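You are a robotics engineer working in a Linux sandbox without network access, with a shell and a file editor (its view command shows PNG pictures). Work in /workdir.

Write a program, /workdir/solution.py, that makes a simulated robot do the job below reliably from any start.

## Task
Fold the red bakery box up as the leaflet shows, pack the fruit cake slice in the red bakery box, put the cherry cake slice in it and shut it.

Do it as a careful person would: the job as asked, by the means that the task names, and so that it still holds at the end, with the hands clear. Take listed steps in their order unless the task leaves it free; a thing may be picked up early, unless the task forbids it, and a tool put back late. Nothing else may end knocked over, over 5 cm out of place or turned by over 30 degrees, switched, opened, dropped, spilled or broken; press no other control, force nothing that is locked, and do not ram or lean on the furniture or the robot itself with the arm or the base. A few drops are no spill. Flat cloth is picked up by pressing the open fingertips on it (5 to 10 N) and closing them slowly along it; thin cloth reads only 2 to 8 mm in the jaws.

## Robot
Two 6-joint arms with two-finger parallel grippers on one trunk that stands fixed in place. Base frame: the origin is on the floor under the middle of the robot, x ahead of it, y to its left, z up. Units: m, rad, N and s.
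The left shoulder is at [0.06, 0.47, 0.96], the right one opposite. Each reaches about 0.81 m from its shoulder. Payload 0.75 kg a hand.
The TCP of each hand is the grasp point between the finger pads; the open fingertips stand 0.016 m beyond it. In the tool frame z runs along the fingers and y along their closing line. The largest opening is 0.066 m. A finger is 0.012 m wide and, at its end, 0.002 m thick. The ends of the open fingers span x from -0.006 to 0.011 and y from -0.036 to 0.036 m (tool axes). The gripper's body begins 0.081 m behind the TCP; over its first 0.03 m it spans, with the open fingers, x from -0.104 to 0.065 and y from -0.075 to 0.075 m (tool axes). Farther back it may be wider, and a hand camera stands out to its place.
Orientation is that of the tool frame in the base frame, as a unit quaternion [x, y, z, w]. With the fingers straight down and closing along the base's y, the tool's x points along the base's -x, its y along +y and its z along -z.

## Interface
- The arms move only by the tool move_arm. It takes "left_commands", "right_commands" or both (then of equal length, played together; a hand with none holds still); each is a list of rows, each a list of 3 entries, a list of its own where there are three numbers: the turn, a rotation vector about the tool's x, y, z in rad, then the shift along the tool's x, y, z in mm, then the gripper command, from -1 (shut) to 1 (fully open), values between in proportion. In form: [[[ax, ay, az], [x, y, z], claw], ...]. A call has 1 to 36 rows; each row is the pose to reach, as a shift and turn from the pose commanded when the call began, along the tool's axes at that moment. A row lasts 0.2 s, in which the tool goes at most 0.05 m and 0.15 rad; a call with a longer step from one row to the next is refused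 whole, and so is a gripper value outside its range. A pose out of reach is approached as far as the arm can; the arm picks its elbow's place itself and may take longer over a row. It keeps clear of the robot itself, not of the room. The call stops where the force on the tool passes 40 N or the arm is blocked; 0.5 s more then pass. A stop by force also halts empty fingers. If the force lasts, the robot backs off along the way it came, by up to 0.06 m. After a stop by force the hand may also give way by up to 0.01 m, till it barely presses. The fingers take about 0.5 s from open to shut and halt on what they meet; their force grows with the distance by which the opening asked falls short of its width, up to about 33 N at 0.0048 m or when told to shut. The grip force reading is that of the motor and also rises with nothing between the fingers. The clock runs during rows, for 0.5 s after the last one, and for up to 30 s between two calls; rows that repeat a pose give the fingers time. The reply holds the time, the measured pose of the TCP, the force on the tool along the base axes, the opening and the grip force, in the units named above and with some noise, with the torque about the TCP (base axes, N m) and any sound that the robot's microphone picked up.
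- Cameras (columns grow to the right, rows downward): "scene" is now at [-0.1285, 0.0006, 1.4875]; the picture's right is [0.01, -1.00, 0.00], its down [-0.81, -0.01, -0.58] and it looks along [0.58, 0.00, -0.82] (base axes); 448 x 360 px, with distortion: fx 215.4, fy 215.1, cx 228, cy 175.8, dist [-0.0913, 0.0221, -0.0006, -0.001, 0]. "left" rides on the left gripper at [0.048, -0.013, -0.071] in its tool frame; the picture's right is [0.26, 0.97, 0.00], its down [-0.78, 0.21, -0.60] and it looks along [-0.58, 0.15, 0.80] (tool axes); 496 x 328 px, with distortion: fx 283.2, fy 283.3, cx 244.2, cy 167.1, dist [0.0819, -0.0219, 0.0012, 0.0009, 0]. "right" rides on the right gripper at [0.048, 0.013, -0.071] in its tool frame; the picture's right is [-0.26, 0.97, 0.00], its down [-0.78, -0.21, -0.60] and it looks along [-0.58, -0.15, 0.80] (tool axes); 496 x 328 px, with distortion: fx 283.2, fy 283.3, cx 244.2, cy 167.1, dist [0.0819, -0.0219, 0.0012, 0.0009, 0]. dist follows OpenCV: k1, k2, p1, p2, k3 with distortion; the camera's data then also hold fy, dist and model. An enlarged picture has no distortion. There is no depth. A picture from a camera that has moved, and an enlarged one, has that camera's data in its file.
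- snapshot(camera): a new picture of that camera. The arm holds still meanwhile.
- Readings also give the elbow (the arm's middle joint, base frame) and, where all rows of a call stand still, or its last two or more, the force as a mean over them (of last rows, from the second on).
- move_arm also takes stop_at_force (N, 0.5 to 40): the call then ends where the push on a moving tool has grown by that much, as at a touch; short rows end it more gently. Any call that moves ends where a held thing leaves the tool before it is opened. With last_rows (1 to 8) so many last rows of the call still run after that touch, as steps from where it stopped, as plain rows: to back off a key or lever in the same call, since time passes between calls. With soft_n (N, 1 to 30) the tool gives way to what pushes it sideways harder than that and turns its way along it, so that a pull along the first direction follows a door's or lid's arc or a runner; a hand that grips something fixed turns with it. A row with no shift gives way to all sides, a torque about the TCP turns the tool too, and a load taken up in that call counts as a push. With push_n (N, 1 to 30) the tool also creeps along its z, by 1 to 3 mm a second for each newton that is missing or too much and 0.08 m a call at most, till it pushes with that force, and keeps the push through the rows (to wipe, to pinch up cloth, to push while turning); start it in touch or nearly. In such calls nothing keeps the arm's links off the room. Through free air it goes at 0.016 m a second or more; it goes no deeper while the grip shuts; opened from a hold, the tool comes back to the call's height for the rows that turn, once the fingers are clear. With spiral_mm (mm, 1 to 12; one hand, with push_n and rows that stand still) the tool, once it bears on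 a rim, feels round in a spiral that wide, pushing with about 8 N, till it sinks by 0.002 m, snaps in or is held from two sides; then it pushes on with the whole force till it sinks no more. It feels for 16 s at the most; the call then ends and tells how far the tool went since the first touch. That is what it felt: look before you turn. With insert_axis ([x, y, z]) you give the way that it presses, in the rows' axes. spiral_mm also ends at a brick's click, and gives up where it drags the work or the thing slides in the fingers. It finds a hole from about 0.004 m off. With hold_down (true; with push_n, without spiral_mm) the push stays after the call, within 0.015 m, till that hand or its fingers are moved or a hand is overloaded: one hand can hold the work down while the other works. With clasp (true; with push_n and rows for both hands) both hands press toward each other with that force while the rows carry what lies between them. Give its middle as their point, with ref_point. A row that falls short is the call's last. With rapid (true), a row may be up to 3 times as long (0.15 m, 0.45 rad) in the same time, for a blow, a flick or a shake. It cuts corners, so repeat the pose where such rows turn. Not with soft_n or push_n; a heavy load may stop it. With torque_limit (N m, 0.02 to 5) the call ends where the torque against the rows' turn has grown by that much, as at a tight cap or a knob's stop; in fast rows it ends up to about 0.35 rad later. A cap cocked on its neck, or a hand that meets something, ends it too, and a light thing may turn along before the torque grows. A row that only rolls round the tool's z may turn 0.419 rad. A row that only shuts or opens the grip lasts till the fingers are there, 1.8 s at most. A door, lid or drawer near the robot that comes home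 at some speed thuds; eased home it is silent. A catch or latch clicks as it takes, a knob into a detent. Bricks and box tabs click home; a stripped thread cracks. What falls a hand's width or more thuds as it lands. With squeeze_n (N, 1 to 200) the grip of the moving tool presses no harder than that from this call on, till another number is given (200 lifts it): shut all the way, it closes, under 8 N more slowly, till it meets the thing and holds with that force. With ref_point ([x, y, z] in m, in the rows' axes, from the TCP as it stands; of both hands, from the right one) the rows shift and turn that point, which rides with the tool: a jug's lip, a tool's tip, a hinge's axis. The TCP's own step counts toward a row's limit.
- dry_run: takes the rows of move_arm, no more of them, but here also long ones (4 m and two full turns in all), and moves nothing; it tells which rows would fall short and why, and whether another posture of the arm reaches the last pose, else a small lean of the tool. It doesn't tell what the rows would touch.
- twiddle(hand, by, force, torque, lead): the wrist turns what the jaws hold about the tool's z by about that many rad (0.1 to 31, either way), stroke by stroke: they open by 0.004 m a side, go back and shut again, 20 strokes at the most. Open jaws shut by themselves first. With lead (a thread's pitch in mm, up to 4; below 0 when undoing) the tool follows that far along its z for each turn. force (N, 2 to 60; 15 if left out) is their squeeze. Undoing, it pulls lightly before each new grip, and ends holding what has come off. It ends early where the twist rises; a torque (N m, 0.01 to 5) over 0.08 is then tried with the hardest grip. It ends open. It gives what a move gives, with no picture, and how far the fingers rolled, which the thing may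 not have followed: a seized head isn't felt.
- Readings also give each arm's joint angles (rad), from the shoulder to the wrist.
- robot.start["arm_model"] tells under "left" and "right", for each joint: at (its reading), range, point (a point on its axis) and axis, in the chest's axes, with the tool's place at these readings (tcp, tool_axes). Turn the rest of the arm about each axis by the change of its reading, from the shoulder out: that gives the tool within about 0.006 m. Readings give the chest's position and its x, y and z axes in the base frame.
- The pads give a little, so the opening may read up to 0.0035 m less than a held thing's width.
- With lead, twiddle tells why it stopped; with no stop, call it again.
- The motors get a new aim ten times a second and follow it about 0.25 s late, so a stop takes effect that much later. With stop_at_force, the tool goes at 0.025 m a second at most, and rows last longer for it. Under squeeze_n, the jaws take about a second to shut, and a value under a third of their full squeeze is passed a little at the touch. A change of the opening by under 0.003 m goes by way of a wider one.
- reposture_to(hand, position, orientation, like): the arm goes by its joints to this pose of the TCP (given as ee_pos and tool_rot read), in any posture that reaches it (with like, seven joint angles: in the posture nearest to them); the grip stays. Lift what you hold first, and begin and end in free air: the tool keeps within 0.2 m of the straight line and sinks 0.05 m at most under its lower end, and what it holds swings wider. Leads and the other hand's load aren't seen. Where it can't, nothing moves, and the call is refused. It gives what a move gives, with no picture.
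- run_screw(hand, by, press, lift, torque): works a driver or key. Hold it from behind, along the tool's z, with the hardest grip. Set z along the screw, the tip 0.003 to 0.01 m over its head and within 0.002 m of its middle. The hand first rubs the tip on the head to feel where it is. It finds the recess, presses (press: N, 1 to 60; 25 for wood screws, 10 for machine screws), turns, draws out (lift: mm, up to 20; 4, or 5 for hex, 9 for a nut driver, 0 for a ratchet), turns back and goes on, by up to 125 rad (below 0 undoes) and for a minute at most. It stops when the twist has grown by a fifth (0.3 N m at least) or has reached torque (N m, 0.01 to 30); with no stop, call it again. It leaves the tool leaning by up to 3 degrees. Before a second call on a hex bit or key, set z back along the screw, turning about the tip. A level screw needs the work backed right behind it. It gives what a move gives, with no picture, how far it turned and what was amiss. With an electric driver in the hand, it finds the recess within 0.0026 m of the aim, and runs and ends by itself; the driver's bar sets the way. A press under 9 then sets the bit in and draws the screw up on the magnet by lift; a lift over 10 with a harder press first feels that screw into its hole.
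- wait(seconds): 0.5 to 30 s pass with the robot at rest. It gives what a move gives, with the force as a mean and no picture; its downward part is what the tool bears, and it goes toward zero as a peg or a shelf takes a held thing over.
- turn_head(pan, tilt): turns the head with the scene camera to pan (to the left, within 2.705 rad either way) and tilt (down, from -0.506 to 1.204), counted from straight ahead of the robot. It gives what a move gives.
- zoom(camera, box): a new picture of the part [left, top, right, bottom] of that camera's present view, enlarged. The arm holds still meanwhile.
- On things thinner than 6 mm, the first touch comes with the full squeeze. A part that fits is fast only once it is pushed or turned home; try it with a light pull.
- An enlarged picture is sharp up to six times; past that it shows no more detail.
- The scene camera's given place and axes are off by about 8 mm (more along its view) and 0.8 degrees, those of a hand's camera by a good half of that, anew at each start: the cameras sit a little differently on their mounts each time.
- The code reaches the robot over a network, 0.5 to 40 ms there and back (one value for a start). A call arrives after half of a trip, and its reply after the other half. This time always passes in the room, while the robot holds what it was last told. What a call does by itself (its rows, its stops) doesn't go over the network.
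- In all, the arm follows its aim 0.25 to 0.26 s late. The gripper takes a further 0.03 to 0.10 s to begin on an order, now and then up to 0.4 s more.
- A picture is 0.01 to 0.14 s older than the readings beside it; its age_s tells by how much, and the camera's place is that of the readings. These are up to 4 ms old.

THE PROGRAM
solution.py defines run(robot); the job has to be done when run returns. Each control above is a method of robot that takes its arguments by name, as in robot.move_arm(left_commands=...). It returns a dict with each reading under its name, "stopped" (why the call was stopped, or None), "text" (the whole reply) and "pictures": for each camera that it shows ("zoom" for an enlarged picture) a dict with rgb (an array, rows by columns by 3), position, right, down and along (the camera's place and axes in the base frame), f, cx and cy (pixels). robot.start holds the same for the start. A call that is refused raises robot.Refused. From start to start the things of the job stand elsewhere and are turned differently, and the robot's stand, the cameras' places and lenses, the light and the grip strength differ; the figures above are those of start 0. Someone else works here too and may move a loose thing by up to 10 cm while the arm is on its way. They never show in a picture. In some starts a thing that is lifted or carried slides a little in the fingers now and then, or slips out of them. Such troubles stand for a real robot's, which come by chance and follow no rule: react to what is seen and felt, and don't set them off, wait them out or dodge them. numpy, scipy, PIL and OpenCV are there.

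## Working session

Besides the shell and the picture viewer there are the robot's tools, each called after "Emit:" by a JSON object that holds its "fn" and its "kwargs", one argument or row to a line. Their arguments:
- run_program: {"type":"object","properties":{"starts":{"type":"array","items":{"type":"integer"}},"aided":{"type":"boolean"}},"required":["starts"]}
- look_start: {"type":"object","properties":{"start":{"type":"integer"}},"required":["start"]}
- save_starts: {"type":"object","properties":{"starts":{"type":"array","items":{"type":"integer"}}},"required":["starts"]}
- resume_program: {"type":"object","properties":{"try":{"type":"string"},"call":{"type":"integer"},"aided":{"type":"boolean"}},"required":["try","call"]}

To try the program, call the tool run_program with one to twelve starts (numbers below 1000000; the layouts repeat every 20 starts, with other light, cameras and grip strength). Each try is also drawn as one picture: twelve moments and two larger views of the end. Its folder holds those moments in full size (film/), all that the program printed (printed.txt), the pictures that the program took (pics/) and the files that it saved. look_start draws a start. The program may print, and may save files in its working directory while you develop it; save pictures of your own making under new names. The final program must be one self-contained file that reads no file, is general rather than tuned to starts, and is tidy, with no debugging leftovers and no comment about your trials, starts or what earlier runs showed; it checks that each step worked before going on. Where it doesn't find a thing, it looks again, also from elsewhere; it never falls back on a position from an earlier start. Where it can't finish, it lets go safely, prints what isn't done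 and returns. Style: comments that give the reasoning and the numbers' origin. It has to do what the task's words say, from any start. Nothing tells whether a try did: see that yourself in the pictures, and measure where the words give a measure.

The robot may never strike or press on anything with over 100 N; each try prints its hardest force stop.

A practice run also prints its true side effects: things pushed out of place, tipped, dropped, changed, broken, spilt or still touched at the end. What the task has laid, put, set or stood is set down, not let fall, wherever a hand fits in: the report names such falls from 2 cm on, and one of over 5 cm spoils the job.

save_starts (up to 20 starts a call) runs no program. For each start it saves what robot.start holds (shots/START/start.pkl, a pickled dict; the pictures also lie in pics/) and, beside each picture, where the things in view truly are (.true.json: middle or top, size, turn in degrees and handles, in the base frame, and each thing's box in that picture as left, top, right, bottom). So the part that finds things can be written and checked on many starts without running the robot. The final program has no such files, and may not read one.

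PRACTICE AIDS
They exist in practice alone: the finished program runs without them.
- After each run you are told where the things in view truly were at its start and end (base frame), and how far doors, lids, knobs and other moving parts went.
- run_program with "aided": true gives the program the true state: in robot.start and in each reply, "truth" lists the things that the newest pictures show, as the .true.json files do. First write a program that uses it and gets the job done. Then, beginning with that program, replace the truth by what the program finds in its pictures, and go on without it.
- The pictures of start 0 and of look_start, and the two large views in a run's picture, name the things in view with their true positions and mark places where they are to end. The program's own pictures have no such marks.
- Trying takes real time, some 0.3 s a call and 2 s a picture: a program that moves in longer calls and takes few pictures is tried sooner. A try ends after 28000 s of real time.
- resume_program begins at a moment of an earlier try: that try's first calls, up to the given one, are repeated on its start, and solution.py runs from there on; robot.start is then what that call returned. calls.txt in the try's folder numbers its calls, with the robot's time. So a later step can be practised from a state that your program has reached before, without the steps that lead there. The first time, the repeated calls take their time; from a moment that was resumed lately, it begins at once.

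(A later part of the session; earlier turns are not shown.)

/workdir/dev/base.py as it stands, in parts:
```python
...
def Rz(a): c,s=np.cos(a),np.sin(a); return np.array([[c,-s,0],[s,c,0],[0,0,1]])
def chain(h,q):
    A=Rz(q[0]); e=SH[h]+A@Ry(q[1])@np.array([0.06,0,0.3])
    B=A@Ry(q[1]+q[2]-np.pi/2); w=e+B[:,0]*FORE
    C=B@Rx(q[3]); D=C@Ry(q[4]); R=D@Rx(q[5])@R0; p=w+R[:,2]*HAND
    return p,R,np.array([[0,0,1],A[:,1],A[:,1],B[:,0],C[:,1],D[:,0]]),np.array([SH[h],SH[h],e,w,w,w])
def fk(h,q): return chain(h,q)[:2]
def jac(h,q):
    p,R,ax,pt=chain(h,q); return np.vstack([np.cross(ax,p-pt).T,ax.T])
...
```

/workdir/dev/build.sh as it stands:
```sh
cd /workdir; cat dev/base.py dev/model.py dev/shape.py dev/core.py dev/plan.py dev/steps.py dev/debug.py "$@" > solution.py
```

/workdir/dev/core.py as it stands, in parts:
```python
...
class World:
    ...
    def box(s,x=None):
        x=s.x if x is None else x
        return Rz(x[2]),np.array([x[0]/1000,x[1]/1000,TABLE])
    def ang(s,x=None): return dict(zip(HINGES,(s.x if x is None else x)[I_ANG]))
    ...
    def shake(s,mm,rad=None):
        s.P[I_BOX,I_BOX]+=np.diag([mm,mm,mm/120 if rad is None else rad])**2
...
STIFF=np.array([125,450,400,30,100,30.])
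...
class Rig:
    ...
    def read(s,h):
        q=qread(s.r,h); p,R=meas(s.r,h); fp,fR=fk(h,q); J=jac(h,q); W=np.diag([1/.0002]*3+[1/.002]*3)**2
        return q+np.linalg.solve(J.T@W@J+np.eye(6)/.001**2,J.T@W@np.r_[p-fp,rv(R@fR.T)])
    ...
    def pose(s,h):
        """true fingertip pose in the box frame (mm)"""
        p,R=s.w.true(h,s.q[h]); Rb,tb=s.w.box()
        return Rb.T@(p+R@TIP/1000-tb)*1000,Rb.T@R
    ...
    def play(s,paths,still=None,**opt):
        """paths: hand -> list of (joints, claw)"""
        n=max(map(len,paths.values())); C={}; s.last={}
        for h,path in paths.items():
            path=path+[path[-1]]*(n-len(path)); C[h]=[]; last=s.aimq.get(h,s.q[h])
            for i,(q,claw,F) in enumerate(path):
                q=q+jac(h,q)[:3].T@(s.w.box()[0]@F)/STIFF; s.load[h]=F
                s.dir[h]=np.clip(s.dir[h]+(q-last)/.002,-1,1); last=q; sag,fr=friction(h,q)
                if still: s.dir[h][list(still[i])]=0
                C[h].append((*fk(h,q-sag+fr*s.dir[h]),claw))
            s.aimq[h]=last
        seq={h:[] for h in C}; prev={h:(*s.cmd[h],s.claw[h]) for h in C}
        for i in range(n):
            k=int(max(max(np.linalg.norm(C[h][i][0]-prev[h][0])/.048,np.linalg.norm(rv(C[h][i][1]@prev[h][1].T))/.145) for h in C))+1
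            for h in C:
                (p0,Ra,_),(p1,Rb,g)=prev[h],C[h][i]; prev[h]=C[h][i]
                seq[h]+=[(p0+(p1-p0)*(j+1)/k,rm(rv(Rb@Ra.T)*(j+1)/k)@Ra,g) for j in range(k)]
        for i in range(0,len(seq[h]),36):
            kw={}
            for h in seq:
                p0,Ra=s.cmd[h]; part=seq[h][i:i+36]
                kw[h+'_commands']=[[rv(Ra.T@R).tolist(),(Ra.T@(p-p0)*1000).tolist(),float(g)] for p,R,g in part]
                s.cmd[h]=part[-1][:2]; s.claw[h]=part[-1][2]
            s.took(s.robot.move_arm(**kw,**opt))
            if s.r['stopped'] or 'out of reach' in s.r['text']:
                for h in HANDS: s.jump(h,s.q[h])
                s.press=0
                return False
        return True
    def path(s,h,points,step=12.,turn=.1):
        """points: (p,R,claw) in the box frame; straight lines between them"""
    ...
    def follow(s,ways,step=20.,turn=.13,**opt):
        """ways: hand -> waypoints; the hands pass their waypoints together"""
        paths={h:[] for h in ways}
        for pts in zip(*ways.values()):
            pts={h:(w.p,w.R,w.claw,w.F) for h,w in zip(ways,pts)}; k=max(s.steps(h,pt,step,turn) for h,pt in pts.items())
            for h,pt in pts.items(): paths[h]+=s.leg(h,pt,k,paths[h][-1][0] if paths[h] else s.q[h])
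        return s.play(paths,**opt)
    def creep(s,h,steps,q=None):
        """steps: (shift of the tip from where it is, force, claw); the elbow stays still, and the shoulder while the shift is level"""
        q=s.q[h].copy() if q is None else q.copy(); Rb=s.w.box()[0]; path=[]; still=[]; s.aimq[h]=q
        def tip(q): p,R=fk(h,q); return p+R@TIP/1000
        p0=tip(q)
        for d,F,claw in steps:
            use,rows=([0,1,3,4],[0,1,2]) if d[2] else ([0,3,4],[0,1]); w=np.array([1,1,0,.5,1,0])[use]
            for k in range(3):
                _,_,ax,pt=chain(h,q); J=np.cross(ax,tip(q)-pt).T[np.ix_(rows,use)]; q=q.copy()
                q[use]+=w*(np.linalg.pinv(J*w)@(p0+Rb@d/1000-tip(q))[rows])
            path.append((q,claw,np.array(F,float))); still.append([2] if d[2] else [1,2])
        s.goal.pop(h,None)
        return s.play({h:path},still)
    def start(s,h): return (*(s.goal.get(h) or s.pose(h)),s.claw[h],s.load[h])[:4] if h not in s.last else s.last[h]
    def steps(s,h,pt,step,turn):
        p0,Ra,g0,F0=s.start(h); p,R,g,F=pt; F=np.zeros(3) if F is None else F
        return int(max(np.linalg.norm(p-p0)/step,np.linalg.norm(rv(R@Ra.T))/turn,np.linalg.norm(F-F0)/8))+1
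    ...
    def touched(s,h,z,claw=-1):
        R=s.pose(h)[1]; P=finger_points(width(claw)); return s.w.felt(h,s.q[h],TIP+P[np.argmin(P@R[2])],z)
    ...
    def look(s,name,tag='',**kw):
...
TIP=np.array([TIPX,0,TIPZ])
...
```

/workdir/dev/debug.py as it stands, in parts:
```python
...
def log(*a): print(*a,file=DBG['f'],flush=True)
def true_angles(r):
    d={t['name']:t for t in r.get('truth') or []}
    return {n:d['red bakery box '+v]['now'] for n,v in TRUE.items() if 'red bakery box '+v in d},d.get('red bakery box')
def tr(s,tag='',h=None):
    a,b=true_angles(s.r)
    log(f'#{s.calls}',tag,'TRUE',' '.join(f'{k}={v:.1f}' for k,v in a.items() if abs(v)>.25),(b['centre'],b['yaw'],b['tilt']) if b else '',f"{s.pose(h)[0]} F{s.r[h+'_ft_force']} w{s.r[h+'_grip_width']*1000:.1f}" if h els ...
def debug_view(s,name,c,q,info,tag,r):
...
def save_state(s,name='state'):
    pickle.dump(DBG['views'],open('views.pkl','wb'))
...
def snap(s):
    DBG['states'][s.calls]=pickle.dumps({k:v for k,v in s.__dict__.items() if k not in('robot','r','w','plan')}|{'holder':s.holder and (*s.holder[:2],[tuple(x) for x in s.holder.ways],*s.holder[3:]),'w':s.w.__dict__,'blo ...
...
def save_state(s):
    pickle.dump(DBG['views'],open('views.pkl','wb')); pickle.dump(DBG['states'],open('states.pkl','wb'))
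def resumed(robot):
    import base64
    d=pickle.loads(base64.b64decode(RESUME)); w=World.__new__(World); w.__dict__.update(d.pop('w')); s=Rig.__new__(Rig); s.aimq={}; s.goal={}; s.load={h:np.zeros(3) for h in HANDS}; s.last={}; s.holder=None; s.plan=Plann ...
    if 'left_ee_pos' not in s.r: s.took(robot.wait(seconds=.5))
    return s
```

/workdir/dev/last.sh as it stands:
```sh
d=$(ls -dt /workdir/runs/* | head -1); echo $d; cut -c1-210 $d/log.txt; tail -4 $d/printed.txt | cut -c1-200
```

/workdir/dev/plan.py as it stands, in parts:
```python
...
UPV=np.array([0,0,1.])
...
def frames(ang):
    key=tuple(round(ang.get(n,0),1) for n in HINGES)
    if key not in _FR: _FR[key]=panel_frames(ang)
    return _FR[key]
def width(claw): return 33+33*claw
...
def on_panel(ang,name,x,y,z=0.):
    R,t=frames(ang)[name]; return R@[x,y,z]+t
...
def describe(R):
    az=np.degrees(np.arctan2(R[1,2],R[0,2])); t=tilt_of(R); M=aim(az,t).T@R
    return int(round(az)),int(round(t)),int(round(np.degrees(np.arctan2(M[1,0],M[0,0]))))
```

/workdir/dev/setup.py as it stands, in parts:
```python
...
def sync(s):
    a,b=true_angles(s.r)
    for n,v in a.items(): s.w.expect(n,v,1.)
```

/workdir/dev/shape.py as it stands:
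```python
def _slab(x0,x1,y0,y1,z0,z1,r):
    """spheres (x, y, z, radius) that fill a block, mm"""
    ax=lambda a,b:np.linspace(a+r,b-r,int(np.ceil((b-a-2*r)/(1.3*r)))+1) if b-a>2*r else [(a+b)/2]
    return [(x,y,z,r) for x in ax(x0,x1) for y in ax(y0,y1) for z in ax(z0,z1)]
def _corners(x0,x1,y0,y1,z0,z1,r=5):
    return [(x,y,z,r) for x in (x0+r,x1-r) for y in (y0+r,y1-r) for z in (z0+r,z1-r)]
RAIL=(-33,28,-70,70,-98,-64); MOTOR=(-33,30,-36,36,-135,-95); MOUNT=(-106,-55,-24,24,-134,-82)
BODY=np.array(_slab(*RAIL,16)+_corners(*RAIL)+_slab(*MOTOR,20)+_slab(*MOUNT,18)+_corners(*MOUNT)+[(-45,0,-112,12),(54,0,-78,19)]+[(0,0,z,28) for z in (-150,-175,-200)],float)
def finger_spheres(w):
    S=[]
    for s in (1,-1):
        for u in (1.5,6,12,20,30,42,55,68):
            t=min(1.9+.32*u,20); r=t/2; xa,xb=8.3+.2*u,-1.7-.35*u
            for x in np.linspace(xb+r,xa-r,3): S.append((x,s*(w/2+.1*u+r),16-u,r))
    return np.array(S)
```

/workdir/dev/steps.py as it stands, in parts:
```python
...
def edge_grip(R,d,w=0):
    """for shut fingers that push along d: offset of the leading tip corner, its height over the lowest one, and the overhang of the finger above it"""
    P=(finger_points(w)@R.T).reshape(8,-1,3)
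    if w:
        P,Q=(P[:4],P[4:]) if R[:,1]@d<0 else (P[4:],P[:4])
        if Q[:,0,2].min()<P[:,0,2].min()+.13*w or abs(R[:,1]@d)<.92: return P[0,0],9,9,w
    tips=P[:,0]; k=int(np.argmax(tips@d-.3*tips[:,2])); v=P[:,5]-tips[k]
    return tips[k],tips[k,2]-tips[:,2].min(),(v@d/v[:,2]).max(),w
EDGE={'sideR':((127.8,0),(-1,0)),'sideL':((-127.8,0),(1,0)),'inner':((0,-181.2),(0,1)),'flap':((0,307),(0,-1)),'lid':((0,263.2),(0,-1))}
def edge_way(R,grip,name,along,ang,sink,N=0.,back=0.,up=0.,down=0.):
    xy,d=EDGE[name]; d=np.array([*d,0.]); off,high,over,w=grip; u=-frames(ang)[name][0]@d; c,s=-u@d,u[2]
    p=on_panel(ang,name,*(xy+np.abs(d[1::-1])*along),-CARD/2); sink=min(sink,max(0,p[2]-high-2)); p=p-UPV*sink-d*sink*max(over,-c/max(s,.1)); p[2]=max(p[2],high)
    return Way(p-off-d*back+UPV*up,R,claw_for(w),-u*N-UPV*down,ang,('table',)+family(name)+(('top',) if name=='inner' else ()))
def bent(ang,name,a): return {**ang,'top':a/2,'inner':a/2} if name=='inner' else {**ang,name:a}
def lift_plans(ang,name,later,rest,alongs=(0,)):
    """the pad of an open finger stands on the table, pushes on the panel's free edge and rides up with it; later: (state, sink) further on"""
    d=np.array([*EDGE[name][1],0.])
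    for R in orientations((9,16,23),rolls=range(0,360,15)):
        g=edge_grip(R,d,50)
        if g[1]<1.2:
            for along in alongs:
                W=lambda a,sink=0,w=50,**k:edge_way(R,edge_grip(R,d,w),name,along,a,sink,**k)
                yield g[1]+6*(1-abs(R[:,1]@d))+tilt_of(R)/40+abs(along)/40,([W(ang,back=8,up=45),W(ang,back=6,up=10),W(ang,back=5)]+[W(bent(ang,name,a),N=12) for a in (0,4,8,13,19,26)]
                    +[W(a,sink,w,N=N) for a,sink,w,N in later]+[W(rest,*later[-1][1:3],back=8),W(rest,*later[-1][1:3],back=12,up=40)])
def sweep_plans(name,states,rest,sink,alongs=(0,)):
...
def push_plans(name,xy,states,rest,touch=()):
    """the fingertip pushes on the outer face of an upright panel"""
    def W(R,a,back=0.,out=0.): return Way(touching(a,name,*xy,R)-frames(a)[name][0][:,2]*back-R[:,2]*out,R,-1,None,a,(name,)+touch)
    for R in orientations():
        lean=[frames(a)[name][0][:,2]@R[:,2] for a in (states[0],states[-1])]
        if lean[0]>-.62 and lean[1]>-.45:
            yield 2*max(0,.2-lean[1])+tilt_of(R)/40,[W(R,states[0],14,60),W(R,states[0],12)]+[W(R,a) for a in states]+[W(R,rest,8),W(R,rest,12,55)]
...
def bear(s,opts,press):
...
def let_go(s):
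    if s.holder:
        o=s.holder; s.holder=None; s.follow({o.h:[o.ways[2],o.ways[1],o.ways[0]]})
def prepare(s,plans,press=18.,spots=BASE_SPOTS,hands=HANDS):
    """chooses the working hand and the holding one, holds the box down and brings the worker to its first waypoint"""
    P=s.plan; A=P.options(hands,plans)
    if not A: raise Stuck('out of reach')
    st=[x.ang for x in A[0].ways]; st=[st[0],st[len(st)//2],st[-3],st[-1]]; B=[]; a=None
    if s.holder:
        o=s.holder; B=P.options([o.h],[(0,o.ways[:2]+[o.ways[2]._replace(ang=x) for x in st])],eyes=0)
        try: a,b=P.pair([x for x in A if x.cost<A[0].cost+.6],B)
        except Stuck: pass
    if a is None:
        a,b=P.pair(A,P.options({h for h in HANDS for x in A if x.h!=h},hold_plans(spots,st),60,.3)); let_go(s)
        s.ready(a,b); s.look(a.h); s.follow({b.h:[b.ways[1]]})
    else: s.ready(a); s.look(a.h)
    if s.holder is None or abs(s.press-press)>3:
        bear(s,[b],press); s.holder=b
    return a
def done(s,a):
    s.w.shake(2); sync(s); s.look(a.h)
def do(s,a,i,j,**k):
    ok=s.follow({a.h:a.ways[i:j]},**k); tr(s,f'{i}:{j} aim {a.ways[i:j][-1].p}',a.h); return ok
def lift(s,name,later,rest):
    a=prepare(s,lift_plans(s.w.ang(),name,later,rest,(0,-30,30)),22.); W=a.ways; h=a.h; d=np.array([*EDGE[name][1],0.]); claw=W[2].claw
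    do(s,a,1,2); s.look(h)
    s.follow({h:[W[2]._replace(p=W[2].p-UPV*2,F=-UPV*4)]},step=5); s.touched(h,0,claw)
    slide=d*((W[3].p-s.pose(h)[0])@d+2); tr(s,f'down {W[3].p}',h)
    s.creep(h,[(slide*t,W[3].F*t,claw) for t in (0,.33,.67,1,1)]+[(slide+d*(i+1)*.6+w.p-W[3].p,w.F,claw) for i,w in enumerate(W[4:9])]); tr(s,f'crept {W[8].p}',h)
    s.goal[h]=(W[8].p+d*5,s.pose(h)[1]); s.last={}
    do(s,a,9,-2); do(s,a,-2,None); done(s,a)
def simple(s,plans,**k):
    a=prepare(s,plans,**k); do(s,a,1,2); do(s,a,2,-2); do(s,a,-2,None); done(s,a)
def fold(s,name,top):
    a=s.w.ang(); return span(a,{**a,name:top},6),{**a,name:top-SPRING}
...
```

```bash
cd /workdir; cat > dev/e1.py <<'E'
def rel(s,h,name,g):
    A,b=true_angles(s.r); p,R=s.pose(h); Rb,tb=s.w.box(); Rt=Rz(np.radians(b['yaw'])); tip=Rt.T@(Rb@(p+g[0])+tb*1000-np.r_[np.array(b['centre'][:2])*1000,740])
    Q,t=frames({name:A[name]})[name]; x=Q.T@(tip-t); d=np.array([*EDGE[name][1],0.])
    return f"{A[name]:.0f}:{(x-np.r_[EDGE[name][0],0])@d:.1f},{x[1]:.0f},{x[2]+1.5:.1f}"
def attempt(s,a,name,N,adv,tops):
    R=a.ways[1].R; d=np.array([*EDGE[name][1],0.]); g=edge_grip(R,d,round(width(a.ways[1].claw))); ang=s.w.ang(); h=a.h; cl=a.ways[1].claw
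    along=(a.ways[3].p+g[0]-np.r_[EDGE[name][0],0])[:2]@np.abs(d[1::-1]); ang[name]=0
    W=lambda t,**k:edge_way(R,g,name,along,bent(ang,name,t),0,**k)
    A,b=true_angles(s.r); s.w.x[:3]=b['centre'][0]*1000,b['centre'][1]*1000,np.radians(b['yaw']); s.w.P[:3,:]=0; s.w.P[:,:3]=0; s.w.shake(.7,.005)
    s.follow({h:[W(0,back=6,up=10)]}); s.look(h)
    s.follow({h:[W(0,back=5,up=-2,down=4)]},step=5); s.touched(h,0,cl); p=s.pose(h)[0]; out=[rel(s,h,name,g)]
    gap=(W(0).p-p)@d+adv; q=s.q[h]
    s.creep(h,[(d*gap*t,d*N*t,cl) for t in (0,.33,.67,1,1)]); out.append(rel(s,h,name,g))
    for t in tops:
        s.creep(h,[(d*gap+W(t).p-W(0).p,W(t,N=N).F,cl)]*2,q); out.append(rel(s,h,name,g))
    log(f'#{s.calls}',name,h,describe(R),'N',N,adv,' | '.join(out))
    s.follow({h:[W(t*.6,back=10),W(0,back=14,up=10)]}); s.w.shake(6,.04); sync(s)
def debug_view(s,*a): s.calls+=1; snap(s)
def run(robot):
    s=resumed(robot); t0=time.time()
    try:
          for name,h in (('sideL','right'),('sideR','left')):
            try: a=prepare(s,lift_plans(s.w.ang(),name,[(s.w.ang(),0,50,0)],s.w.ang(),(0,-30)),22.,hands=[h])
            except Stuck as e: log(name,h,e); continue
            for N,adv,tops in ((12,0,(4,8,12,16)),(6,3,(4,8,12,16)),(12,4,(4,8,12,16)),(12,4,(8,16,22,28,34,40))): attempt(s,a,name,N,adv,tops)
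            s.follow({a.h:[a.ways[0]]}); let_go(s)
    except Exception: import traceback; log(traceback.format_exc()[-900:])
    finally: save_state(s); log(time.time()-t0,s.r['time_s'])
E
sh dev/build.sh dev/setup.py dev/resume.py dev/e1.py
```

```text
(no output)
```

Emit:
{"fn": "resume_program", "kwargs": {
  "try": "030_start0",
  "call": 16,
  "aided": true
}}

```text
start 0: the program ran to its end; ended at 119 s after 90 calls; force stops 0; side effects: none; picture: runs/034_start0/film.png
truly, at the start (base frame, m): red bakery box middle [0.351, 0.151, 0.741], turned 32.0 degrees; fruit cake slice middle [0.536, -0.107, 0.76], turned -56.0 degrees; red bakery box inside top [0.35, 0.153, 0.743], turned 32.0 degrees; cherry cake slice middle [0.613, -0.061, 0.76], turned -63.0 degrees; red bakery box back wall middle [0.298, 0.236, 0.741], turned to -0.0 degrees (shut 90.0, open 0.0); red bakery box left side middle [0.264, 0.097, 0.741], turned to -0.0 degrees (shut 90.0, open 0.0); red bakery box left back ear middle [0.212, 0.182, 0.741], turned to 0.0 degrees (shut 90.0, open 0.0); red bakery box front wall middle [0.404, 0.067, 0.741], turned to -0.0 degrees (shut 90.0, open 0.0); red bakery box right side middle [0.438, 0.205, 0.741], turned to -0.0 degrees (shut 90.0, open 0.0); red bakery box right back ear middle [0.385, 0.29, 0.741], turned to 0.0 degrees (shut 90.0, open 0.0); red bakery box left front ear middle [0.317, 0.013, 0.741], turned to -0.0 degrees (shut 90.0, open 0.0); red bakery box wall top middle [0.419, 0.042, 0.741], turned to -0.0 degrees (shut 90.0, open 0.0); red bakery box lid middle [0.248, 0.316, 0.741], turned to 0.0 degrees (shut 90.0, open 0.0); red bakery box right front ear middle [0.49, 0.12, 0.741],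 turned to -0.0 degrees (shut 90.0, open 0.0); red bakery box inner wall middle [0.434, 0.018, 0.741], turned to 0.0 degrees (shut 90.0, open 0.0); red bakery box right lid wing middle [0.324, 0.367, 0.741], turned to 0.0 degrees (shut 90.0, open 0.0)
truly, at the end (base frame, m): red bakery box middle [0.393, 0.15, 0.741], turned 36.0 degrees; fruit cake slice middle [0.536, -0.107, 0.76], turned -56.0 degrees; red bakery box inside top [0.392, 0.151, 0.743], turned 36.0 degrees; cherry cake slice middle [0.613, -0.061, 0.76], turned -63.0 degrees; red bakery box right side middle [0.473, 0.208, 0.753], turned to 25.5 degrees (shut 90.0, open 0.0); red bakery box left side middle [0.31, 0.09, 0.742], turned to 1.3 degrees (shut 90.0, open 0.0); red bakery box right front ear middle [0.532, 0.127, 0.753], turned to 0.1 degrees (shut 90.0, open 0.0); red bakery box right back ear middle [0.415, 0.289, 0.753], turned to 0.1 degrees (shut 90.0, open 0.0); red bakery box left back ear middle [0.252, 0.17, 0.742], turned to 0.0 degrees (shut 90.0, open 0.0); red bakery box front wall middle [0.451, 0.069, 0.742], turned to 0.0 degrees (shut 90.0, open 0.0); red bakery box back wall middle [0.334, 0.231, 0.742], turned to 0.0 degrees (shut 90.0, open 0.0); red bakery box wall top middle [0.468, 0.046, 0.742], turned to -0.0 degrees (shut 90.0, open 0.0); red bakery box inner wall middle [0.485, 0.023, 0.742], turned to -0.0 degrees (shut 90.0, open 0.0); red bakery box left lid wing middle [0.203, 0.256, 0.742], turned to 0.3 degrees (shut 90.0, open 0.0); red bakery box right lid wing middle [0.351, 0.363, 0.742], turned to 0.3 degrees (shut 90.0, open 0.0); red bakery box lid middle [0.279, 0.307, 0.742], turned to -0.0 degrees (shut 90.0, open 0.0)
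truly, parts that move: red bakery box back wall turns from 90 (shut) to 0 (open) degrees: -0 at the start, -0 to 0.1 on the way, 0 at the end; red bakery box left side turns from 90 (shut) to 0 (open) degrees: -0 at the start, -0 to 16.7 on the way, 1.3 at the end; red bakery box left back ear turns from 90 (shut) to 0 (open) degrees: 0 at the start, 0 to 0.1 on the way, 0 at the end; red bakery box front wall turns from 90 (shut) to 0 (open) degrees: -0 at the start, -0 to 0.1 on the way, 0 at the end; red bakery box right side turns from 90 (shut) to 0 (open) degrees: -0 at the start, -0 to 56.5 on the way, 25.5 at the end; red bakery box right back ear turns from 90 (shut) to 0 (open) degrees: 0 at the start, 0 to 0.1 on the way, 0.1 at the end; red bakery box left front ear turns from 90 (shut) to 0 (open) degrees: -0 at the start, -0 to -0 on the way, 0 at the end; red bakery box wall top turns from 90 (shut) to 0 (open) degrees: -0 at the start, -0 to -0 on the way, -0 at the end
```

```bash
cd /workdir; sh dev/last.sh
```

```text
/workdir/runs/034_start0
pair cost 1.9 gap 27 [('right', 1.4, 22, (60, 23, -30)), ('left', 0.4, 78, (0, 0, 30))] 25 60
#22 held 22 TRUE wingR=0.3 wingL=0.3 ([0.38, 0.14, 0.741], 36.0, 0) [34.1  4.1  4.2] F[-5.1, 4.9, 26.2] w0.0
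felt left 1.2 sd 2.4
felt right 0.7 sd 1.0
#30 sideL right (60, 23, -30) N 12 0 0:-6.1,-1,0.6 | 0:1.5,-5,1.7 | 0:1.9,-6,1.6 | 1:2.0,-6,1.7 | 3:1.5,-5,1.8 | 6:1.6,-5,2.0
felt right 0.6 sd 1.0
#39 sideL right (60, 23, -30) N 6 3 1:-5.0,-0,-0.2 | 1:2.0,-3,1.7 | 1:2.2,-3,1.6 | 2:2.2,-3,1.6 | 2:1.4,-4,1.3 | 4:1.3,-4,1.3
felt right 0.3 sd 1.0
#48 sideL right (60, 23, -30) N 12 4 1:-5.5,0,-0.4 | 1:2.4,-3,1.6 | 1:2.7,-3,1.5 | 1:1.5,-4,1.3 | 2:1.2,-4,1.3 | 4:1.3,-4,1.4
felt right 0.2 sd 1.0
#59 sideL right (60, 23, -30) N 12 4 1:-6.5,-1,-0.7 | 1:2.4,-5,1.1 | 1:1.4,-4,0.9 | 3:1.2,-5,1.0 | 6:1.9,-5,1.0 | 9:2.0,-5,1.5 | 11:1.7,-5,1.2 | 17:2.0,-5,1.6
pair cost 2.4 gap 55 [('left', 1.1, 71, (-150, 9, -60)), ('right', 1.4, 25, (0, 36, -30))] 25 60
#66 held 22 TRUE sideL=1.3 wingL=0.3 ([0.391, 0.145, 0.741], 36.0, 0) [-40.2   1.1   6. ] F[-8.2, -21.5, 20.8] w0.0
felt right 0.0 sd 2.2
felt left 0.9 sd 1.2
#74 sideR left (-150, 9, -60) N 12 0 0:-7.4,-0,0.5 | -0:2.0,-3,1.7 | 3:2.2,-3,1.9 | 6:2.1,-3,2.2 | 10:1.9,-2,2.1 | 16:1.8,-2,2.3
felt left 0.5 sd 1.0
#83 sideR left (-150, 9, -60) N 6 3 2:-4.0,2,-1.1 | 2:1.9,1,-0.2 | 6:2.2,1,0.2 | 9:2.2,1,0.2 | 12:2.1,1,0.4 | 15:2.1,1,0.4
felt left 0.3 sd 1.0
#92 sideR left (-150, 9, -60) N 12 4 1:-4.6,2,-0.4 | 1:2.6,1,0.4 | 8:2.0,0,0.7 | 10:2.2,0,0.7 | 14:2.0,0,0.8 | 19:2.0,0,0.7
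felt left 0.1 sd 1.0
#103 sideR left (-150, 9, -60) N 12 4 5:-5.6,2,-4.5 | 5:2.8,0,-2.3 | 14:3.3,0,-1.9 | 21:3.3,0,-1.7 | 31:3.4,1,-1.1 | 35:3.1,1,-1.0 | 42:3.5,1,-0.6 | 56:6.8,-0,-2.6
172.13389992713928 119.3
```

```bash
cd /workdir; python3 - <<'E'
s=open('dev/core.py').read()
s=s.replace("if still: s.dir[h][list(still[i])]=0","if still: s.dir[h][1:3]=still[i]")
i=s.index('    def creep'); j=s.index('    def start(s,h)')
s=s[:i]+'''    def creep(s,h,q,steps,shoulder):
        """steps: (shift of the tip from joints q, force, claw); the elbow stays still, the shoulder goes down (1) or up (-1)"""
        Rb=s.w.box()[0]; path=[]; w=np.array([1,1,0,.3,1,0])
        def tip(q): p,R=fk(h,q); return p+R@TIP/1000
        p0=tip(q)
        for d,F,claw in steps:
            for k in range(3):
                _,_,ax,pt=chain(h,q); q=q+w*(np.linalg.pinv(np.cross(ax,tip(q)-pt).T*w)@(p0+Rb@d/1000-tip(q)))
            path.append((q,claw,np.array(F,float)))
        s.goal.pop(h,None)
        return s.play({h:path},[(shoulder,0)]*len(path))
'''+s[j:]
open('dev/core.py','w').write(s)
s=open('dev/steps.py').read()
s=s.replace("[W(bent(ang,name,a),N=12) for a in (0,4,8,13,19,26)]","[W(bent(ang,name,a)) for a in (0,20,42)]").replace("[W(a,sink,w,N=N) for a,sink,w,N in later]","[W(a,sink,w)._replace(F=d*N) for a,sink,w,N in later]")
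i=s.index('def lift(s'); j=s.index('def simple')
s=s[:i]+'''def shift_box(s,v): s.w.x[:2]+=(Rz(s.w.x[2])@v)[:2]
def lift(s,name,later,rest,N=12.):
    ang=s.w.ang(); a=prepare(s,lift_plans(ang,name,later,rest,(0,-30,30)),22.); W=a.ways; h=a.h; d=np.array([*EDGE[name][1],0.]); claw=W[2].claw
    do(s,a,1,2); s.look(h)
    s.follow({h:[W[2]._replace(p=W[2].p-UPV*2,F=-UPV*4)]},step=5); s.touched(h,0,claw); q=s.q[h]; p0=s.pose(h)[0]
    slide=d*((W[3].p-p0)@d+4); tr(s,f'down {W[3].p}',h)
    s.creep(h,q,[(slide*t-UPV*2,d*N*u-UPV*5,claw) for t,u in ((0,0),(.5,0),(1,0),(1,.33),(1,.67),(1,1))],1); tr(s,'slid',h)
    P=np.array([on_panel(bent(ang,name,t),name,*EDGE[name][0],-CARD/2) for t in range(0,90,3)]); P-=P[0]
    inward=lambda z:np.interp(z,P[:,2],P@d); top=(W[5].p-W[3].p)[2]; z=extra=0
    for k in range(6):
        zs=np.linspace(z,min(z+16,top),5)[1:]
        s.creep(h,q,[(slide+d*inward(v)+UPV*(v+extra),d*N,claw) for v in zs],-1); p=s.pose(h)[0]
        z=p[2]-p0[2]; extra+=np.clip(zs[-1]-z,-5,8); slid=(p-W[3].p)@d-inward(z)-2; tr(s,f'z {z:.1f} slid {slid:.1f}',h)
        if z>top-4 or slid>14: break
    if slid<14:
        shift_box(s,d*np.clip(slid,0,8)); s.goal[h]=s.pose(h); do(s,a,6,-2); do(s,a,-2,None)
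    else: s.follow({h:[W[0]._replace(p=p+UPV*30),W[0]]})
    done(s,a)
'''+s[j:]
s=s.replace('''    s.w.shake(2); sync(s); s.look(a.h)''','''    s.w.shake(5,.03); sync(s); s.look(a.h,reaches=(25,15,8,5,3,3))''')
s=s.replace('''        bear(s,[b],press); s.holder=b
''','''        bear(s,[b],press); s.holder=b; s.w.shake(3,.02); s.look(a.h)
''')
open('dev/steps.py','w').write(s)
E
cat > dev/e1.py <<'E'
def side(s,n,top):
    a=s.w.ang(); st=lambda v:{**a,n:v}
    lift(s,n,[(st(58),6,48,8),(st(75),12,42,4),(st(90),14,36,2),(st(top),12,30,2)],st(top-28))
def run(robot):
    s=resumed(robot); t0=time.time()
    try:
        for n in ('sideL','sideR'):
            side(s,n,116)
        if min(s.w.ang()['sideL'],s.w.ang()['sideR'])<75: return
        for n,x in (('fearL',-108),('fearR',108)): simple(s,push_plans(n,(x,-112),*fold(s,n,112)))
    except Exception: import traceback; log(traceback.format_exc()[-900:])
    finally: save_state(s); log(time.time()-t0,s.r['time_s'])
E
sh dev/build.sh dev/setup.py dev/resume.py dev/e1.py
```

```text
(no output)
```

Emit:
{"fn": "resume_program", "kwargs": {
  "try": "030_start0",
  "call": 16,
  "aided": true
}}

```text
start 0: the program ran to its end; ended at 59 s after 29 calls; force stops 1, the hardest at 40 N; side effects: sb box is still touched; picture: runs/035_start0/film.png
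truly, at the start (base frame, m): red bakery box middle [0.351, 0.151, 0.741], turned 32.0 degrees; fruit cake slice middle [0.536, -0.107, 0.76], turned -56.0 degrees; red bakery box inside top [0.35, 0.153, 0.743], turned 32.0 degrees; cherry cake slice middle [0.613, -0.061, 0.76], turned -63.0 degrees; red bakery box back wall middle [0.298, 0.236, 0.741], turned to -0.0 degrees (shut 90.0, open 0.0); red bakery box left side middle [0.264, 0.097, 0.741], turned to -0.0 degrees (shut 90.0, open 0.0); red bakery box left back ear middle [0.212, 0.182, 0.741], turned to 0.0 degrees (shut 90.0, open 0.0); red bakery box front wall middle [0.404, 0.067, 0.741], turned to -0.0 degrees (shut 90.0, open 0.0); red bakery box right side middle [0.438, 0.205, 0.741], turned to -0.0 degrees (shut 90.0, open 0.0); red bakery box right back ear middle [0.385, 0.29, 0.741], turned to 0.0 degrees (shut 90.0, open 0.0); red bakery box left front ear middle [0.317, 0.013, 0.741], turned to -0.0 degrees (shut 90.0, open 0.0); red bakery box wall top middle [0.419, 0.042, 0.741], turned to -0.0 degrees (shut 90.0, open 0.0); red bakery box lid middle [0.248, 0.316, 0.741], turned to 0.0 degrees (shut 90.0, open 0.0); red bakery box right front ear middle [0.49, 0.12, 0.741], turned to -0.0 degrees (shut 90.0, open 0.0); red bakery box inner wall middle [0.434, 0.018, 0.741], turned to 0.0 degrees (shut 90.0, open 0.0); red bakery box right lid wing middle [0.324, 0.367, 0.741], turned to 0.0 degrees (shut 90.0, open 0.0)
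truly, at the end (base frame, m): red bakery box middle [0.388, 0.146, 0.741], turned 37.0 degrees; fruit cake slice middle [0.536, -0.107, 0.76], turned -56.0 degrees; red bakery box inside top [0.387, 0.147, 0.743], turned 37.0 degrees; cherry cake slice middle [0.613, -0.061, 0.76], turned -63.0 degrees; red bakery box left side middle [0.307, 0.084, 0.742], turned to 0.1 degrees (shut 90.0, open 0.0); red bakery box right side middle [0.469, 0.208, 0.744], turned to 4.7 degrees (shut 90.0, open 0.0); red bakery box right front ear middle [0.529, 0.128, 0.744], turned to 0.0 degrees (shut 90.0, open 0.0); red bakery box front wall middle [0.448, 0.067, 0.742], turned to 0.0 degrees (shut 90.0, open 0.0); red bakery box back wall middle [0.327, 0.225, 0.741], turned to 0.1 degrees (shut 90.0, open 0.0); red bakery box left back ear middle [0.247, 0.163, 0.742], turned to 0.1 degrees (shut 90.0, open 0.0); red bakery box right back ear middle [0.409, 0.287, 0.744], turned to 0.1 degrees (shut 90.0, open 0.0); red bakery box wall top middle [0.466, 0.044, 0.742], turned to -0.0 degrees (shut 90.0, open 0.0); red bakery box inner wall middle [0.483, 0.021, 0.742], turned to -0.0 degrees (shut 90.0, open 0.0); red bakery box lid middle [0.27, 0.301, 0.742], turned to -0.1 degrees (shut 90.0, open 0.0); red bakery box left lid wing middle [0.195, 0.248, 0.742], turned to 0.3 degrees (shut 90.0, open 0.0); red bakery box right lid wing middle [0.341, 0.358, 0.742], turned to 0.3 degrees (shut 90.0, open 0.0)
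truly, parts that move: red bakery box back wall turns from 90 (shut) to 0 (open) degrees: -0 at the start, -0 to 0.1 on the way, 0.1 at the end; red bakery box left side turns from 90 (shut) to 0 (open) degrees: -0 at the start, -0 to 0.1 on the way, 0.1 at the end; red bakery box left back ear turns from 90 (shut) to 0 (open) degrees: 0 at the start, 0 to 0.1 on the way, 0.1 at the end; red bakery box front wall turns from 90 (shut) to 0 (open) degrees: -0 at the start, -0 to -0 on the way, 0 at the end; red bakery box right side turns from 90 (shut) to 0 (open) degrees: -0 at the start, -0 to 21.8 on the way, 4.7 at the end; red bakery box right back ear turns from 90 (shut) to 0 (open) degrees: 0 at the start, 0 to 0.1 on the way, 0.1 at the end; red bakery box left front ear turns from 90 (shut) to 0 (open) degrees: -0 at the start, -0 to -0 on the way, 0 at the end; red bakery box wall top turns from 90 (shut) to 0 (open) degrees: -0 at the start, -0 to -0 on the way, -0 at the end
```

```bash
cd /workdir; sh dev/last.sh
```

```text
/workdir/runs/035_start0
pair cost 4.8 gap 12 [('right', 2.7, 48, (60, 23, 150)), ('left', 0.5, 42, (0, 0, 0))] 44 60
#18 v1 right  (88, 88, 1.2) box [378.9 141.3] 36.1  ([0.38, 0.14, 0.742], 36.0, 0)
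#20 held 22 TRUE wingR=0.3 wingL=0.3 ([0.38, 0.14, 0.741], 36.0, 0) [35.3  5.   4.3] F[0.8, -0.8, 29.3] w0.0
felt left 1.3 sd 2.3
#21 v2 right  (88, 88, 0.6) box [379.5 141.4] 36.1  ([0.38, 0.14, 0.741], 36.0, 0)
#22 1:2 aim [-109.5  -26.2   16.9] TRUE wingR=0.3 wingL=0.3 ([0.38, 0.14, 0.741], 36.0, 0) [-112.6  -27.1   16.1] F[-4.6, -6.6, 4.0] w50.1
#23 v3 right  (67, 67, 0.6) box [379.5 141.3] 36.1  ([0.38, 0.14, 0.741], 36.0, 0)
felt right 1.4 sd 1.1
#24 down [-103.5  -26.2    6.9] TRUE wingR=0.3 wingL=0.3 ([0.38, 0.139, 0.741], 36.0, 0) [-111.4  -27.8    7.4] F[-8.8, -16.6, 16.9] w51.2
!! stopped in row 5 (right hand): the force on the tool passed its limit at 40 N (the readings are from after the stop); the commanded pose is now the measured one
#27 slid TRUE wingR=0.3 wingL=0.3 ([0.38, 0.139, 0.741], 36.0, 0) [-110.3  -29.1    7.9] F[-5.2, -8.2, -1.0] w52.2
#28 z 20.2 slid 13.3 TRUE wingR=0.3 wingL=0.3 ([0.386, 0.142, 0.741], 38.0, 0) [-84.6 -43.8  27.6] F[0.2, 0.1, -8.8] w50.2
#29 z 33.4 slid 15.7 TRUE wingR=0.3 wingL=0.3 ([0.386, 0.142, 0.741], 38.0, 0) [-74.7 -44.4  40.8] F[-0.2, 1.6, -7.0] w50.2
#31 v4 right  (90, 90, 1.7) box [384.9 143.6] 38.1  ([0.386, 0.142, 0.741], 38.0, 0)
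pair cost 2.5 gap 26 [('left', 1.1, 61, (-150, 9, -75)), ('right', 1.4, 28, (0, 36, -30))] 25 60
#34 v5 left  (61, 62, 0.7) box [385.1 143.3] 38.0  ([0.386, 0.142, 0.741], 38.0, 0)
#36 held 22 TRUE wingR=0.3 wingL=0.3 ([0.388, 0.146, 0.741], 37.0, 0) [-39.6   0.8   6.5] F[-7.6, -18.5, 21.8] w0.1
felt right 0.5 sd 2.2
#37 v6 left  (61, 61, 1.4) box [387.3 146.7] 37.8  ([0.388, 0.146, 0.741], 37.0, 0)
#38 1:2 aim [111.2 -11.1  14.3] TRUE wingR=0.3 wingL=0.3 ([0.388, 0.146, 0.741], 37.0, 0) [111.6 -10.7  13.7] F[3.7, -2.6, 4.9] w49.9
#39 v7 left  (51, 51, 0.4) box [387.3 146.7] 37.8  ([0.388, 0.146, 0.741], 37.0, 0)
felt left 0.0 sd 1.3
#40 down [105.2 -11.1   4.3] TRUE wingR=0.3 wingL=0.3 ([0.388, 0.146, 0.741], 37.0, 0) [112.4  -9.8   4.2] F[-6.3, 4.4, 13.2] w49.5
#41 slid TRUE wingR=0.3 wingL=0.3 ([0.388, 0.146, 0.741], 37.0, 0) [103.4 -10.5   5.2] F[8.0, 14.7, 8.5] w51.9
#42 z 20.0 slid -0.1 TRUE sideR=21.8 wingR=0.3 wingL=0.3 ([0.388, 0.146, 0.741], 37.0, 0) [ 99.9 -10.6  24.3] F[18.7, 9.6, -5.8] w52.4
#43 z 32.7 slid 35.5 TRUE sideR=4.7 wingR=0.3 wingL=0.3 ([0.388, 0.146, 0.741], 37.0, 0) [ 57.2 -20.   36.9] F[15.1, -9.1, -6.2] w49.6
#45 v8 left  (52, 53, 0.3) box [387.2 147.1] 37.6 sideR=5/5 ([0.388, 0.146, 0.741], 37.0, 0)
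63.45053958892822 58.7
```

```bash
cd /workdir; python3 - <<'E'
s=open('dev/core.py').read()
s=s.replace('''                q=q+jac(h,q)[:3].T@(s.w.box()[0]@F)/STIFF; s.load[h]=F
''','''                bend=jac(h,q)[:3].T@(s.w.box()[0]@F)/STIFF; s.load[h]=F
                if still and still[i][0]>0: bend[1]=max(bend[1],0)
                q=q+bend
''')
s=s.replace('''path=[]; w=np.array([1,1,0,.3,1,0])''','''path=[]; w=np.array([1,shoulder<0,0,.3,1,0]); n=2+(shoulder<0); q=q+[0,s.sunk*(shoulder>0),0,0,0,0]''')
s=s.replace('''q=q+w*(np.linalg.pinv(np.cross(ax,tip(q)-pt).T*w)@(p0+Rb@d/1000-tip(q)))''','''q=q+w*(np.linalg.pinv(np.cross(ax,tip(q)-pt).T[:n]*w)@(p0+Rb@d/1000-tip(q))[:n])''')
open('dev/core.py','w').write(s)
s=open('dev/steps.py').read()
i=s.index('def lift(s'); j=s.index('def simple')
s=s[:i]+'''def land(s,h,way):
    free=s.r[h+'_ft_force'][2]
    for k in range(1,6):
        s.follow({h:[way._replace(p=way.p-UPV*1.8*k)]},step=5)
        if s.r[h+'_ft_force'][2]>max(free,3)+3: break
    s.touched(h,0,way.claw)
def lift_once(s,a,name,N):
    W=a.ways; h=a.h; d=np.array([*EDGE[name][1],0.]); claw=W[2].claw; ang=W[0].ang
    do(s,a,1,2); s.look(h); land(s,h,W[2]); q=s.q[h]; p0=s.pose(h)[0]; s.sunk=.004
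    gap=(W[3].p-p0)@d; slide=d*(gap+2); tr(s,f'down {W[3].p}',h)
    for k in range(4):
        if not s.creep(h,q,[(slide*t,d*N*u,claw) for t,u in ((.5,0),(1,0),(1,.5),(1,1),(1,1))[3*(k>0):]],1): return False
        tr(s,'slid',h)
        if (s.pose(h)[0]-W[3].p)@d>.5: break
        slide+=d*3
    P=np.array([on_panel(bent(ang,name,t),name,*EDGE[name][0],-CARD/2) for t in range(0,90,3)]); P-=P[0]
    inward=lambda z:np.interp(z,P[:,2],P@d); top=(W[5].p-W[3].p)[2]; z=extra=0
    for k in range(6):
        zs=np.linspace(z,min(z+14,top),5)[1:]
        if not s.creep(h,q,[(slide+d*inward(v)+UPV*(v+extra),d*N,claw) for v in zs],-1): return False
        p=s.pose(h)[0]; z=p[2]-p0[2]; extra+=np.clip(zs[-1]-z,-5,8); slid=(p-W[3].p)@d-inward(z)-2; tr(s,f'z {z:.1f} slid {slid:.1f}',h)
        if z>top-4 or slid>12: break
    if slid>12: return False
    shift_box(s,d*np.clip(slid,0,8)); s.goal[h]=s.pose(h); do(s,a,6,-2); do(s,a,-2,None)
    return True
def lift(s,name,later,rest,N=7.):
    for k in range(4):
        ang={**s.w.ang(),name:0}; d=np.array(EDGE[name][1])
        a=prepare(s,lift_plans(ang,name,later,rest,(0,-30,30)),22.,[(c+abs(y)/60,d*x+d[::-1]*y) for c,x in ((0,55),(.1,30),(.2,0)) for y in (0,30,-30)])
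        if not lift_once(s,a,name,N): s.follow({a.h:[a.ways[0]._replace(p=s.pose(a.h)[0]+UPV*20),a.ways[0]]})
        done(s,a)
        if s.w.ang()[name]>25: break
'''+s[j:]
open('dev/steps.py','w').write(s)
E
sh dev/build.sh dev/setup.py dev/resume.py dev/e1.py
```

```text
(no output)
```

Emit:
{"fn": "resume_program", "kwargs": {
  "try": "030_start0",
  "call": 16,
  "aided": true
}}

```text
start 0: the program ran to its end; ended at 134 s after 92 calls; force stops 0; side effects: sb box is still touched; picture: runs/036_start0/film.png
truly, at the start (base frame, m): red bakery box middle [0.351, 0.151, 0.741], turned 32.0 degrees; fruit cake slice middle [0.536, -0.107, 0.76], turned -56.0 degrees; red bakery box inside top [0.35, 0.153, 0.743], turned 32.0 degrees; cherry cake slice middle [0.613, -0.061, 0.76], turned -63.0 degrees; red bakery box back wall middle [0.298, 0.236, 0.741], turned to -0.0 degrees (shut 90.0, open 0.0); red bakery box left side middle [0.264, 0.097, 0.741], turned to -0.0 degrees (shut 90.0, open 0.0); red bakery box left back ear middle [0.212, 0.182, 0.741], turned to 0.0 degrees (shut 90.0, open 0.0); red bakery box front wall middle [0.404, 0.067, 0.741], turned to -0.0 degrees (shut 90.0, open 0.0); red bakery box right side middle [0.438, 0.205, 0.741], turned to -0.0 degrees (shut 90.0, open 0.0); red bakery box right back ear middle [0.385, 0.29, 0.741], turned to 0.0 degrees (shut 90.0, open 0.0); red bakery box left front ear middle [0.317, 0.013, 0.741], turned to -0.0 degrees (shut 90.0, open 0.0); red bakery box wall top middle [0.419, 0.042, 0.741], turned to -0.0 degrees (shut 90.0, open 0.0); red bakery box lid middle [0.248, 0.316, 0.741], turned to 0.0 degrees (shut 90.0, open 0.0); red bakery box right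 front ear middle [0.49, 0.12, 0.741], turned to -0.0 degrees (shut 90.0, open 0.0); red bakery box inner wall middle [0.434, 0.018, 0.741], turned to 0.0 degrees (shut 90.0, open 0.0); red bakery box right lid wing middle [0.324, 0.367, 0.741], turned to 0.0 degrees (shut 90.0, open 0.0)
truly, at the end (base frame, m): red bakery box middle [0.387, 0.14, 0.741], turned 36.0 degrees; fruit cake slice middle [0.536, -0.107, 0.76], turned -56.0 degrees; red bakery box inside top [0.386, 0.141, 0.743], turned 36.0 degrees; cherry cake slice middle [0.613, -0.061, 0.76], turned -63.0 degrees; red bakery box left side middle [0.304, 0.079, 0.742], turned to 1.0 degrees (shut 90.0, open 0.0); red bakery box right side middle [0.458, 0.192, 0.764], turned to 62.1 degrees (shut 90.0, open 0.0); red bakery box left front ear middle [0.364, -0.001, 0.742], turned to 0.0 degrees (shut 90.0, open 0.0); red bakery box left back ear middle [0.246, 0.16, 0.742], turned to 0.1 degrees (shut 90.0, open 0.0); red bakery box front wall middle [0.446, 0.059, 0.742], turned to 0.1 degrees (shut 90.0, open 0.0); red bakery box right front ear middle [0.517, 0.112, 0.764], turned to 0.0 degrees (shut 90.0, open 0.0); red bakery box back wall middle [0.328, 0.22, 0.741], turned to 0.1 degrees (shut 90.0, open 0.0); red bakery box right back ear middle [0.399, 0.272, 0.764], turned to 0.1 degrees (shut 90.0, open 0.0); red bakery box wall top middle [0.463, 0.036, 0.742], turned to -0.0 degrees (shut 90.0, open 0.0); red bakery box inner wall middle [0.48, 0.013, 0.742], turned to -0.0 degrees (shut 90.0, open 0.0); red bakery box left lid wing middle [0.196, 0.245, 0.742], turned to 0.3 degrees (shut 90.0, open 0.0); red bakery box lid middle [0.272, 0.297, 0.742], turned to -0.1 degrees (shut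 90.0, open 0.0)
truly, parts that move: red bakery box back wall turns from 90 (shut) to 0 (open) degrees: -0 at the start, -0 to 0.2 on the way, 0.1 at the end; red bakery box left side turns from 90 (shut) to 0 (open) degrees: -0 at the start, -0 to 8.3 on the way, 1 at the end; red bakery box left back ear turns from 90 (shut) to 0 (open) degrees: 0 at the start, 0 to 0.1 on the way, 0.1 at the end; red bakery box front wall turns from 90 (shut) to 0 (open) degrees: -0 at the start, -0 to 0.1 on the way, 0.1 at the end; red bakery box right side turns from 90 (shut) to 0 (open) degrees: -0 at the start, -0 to 125.7 on the way, 62.1 at the end; red bakery box right back ear turns from 90 (shut) to 0 (open) degrees: 0 at the start, 0 to 0.1 on the way, 0.1 at the end; red bakery box left front ear turns from 90 (shut) to 0 (open) degrees: -0 at the start, -0 to -0 on the way, 0 at the end; red bakery box wall top turns from 90 (shut) to 0 (open) degrees: -0 at the start, -0 to -0 on the way, -0 at the end
```

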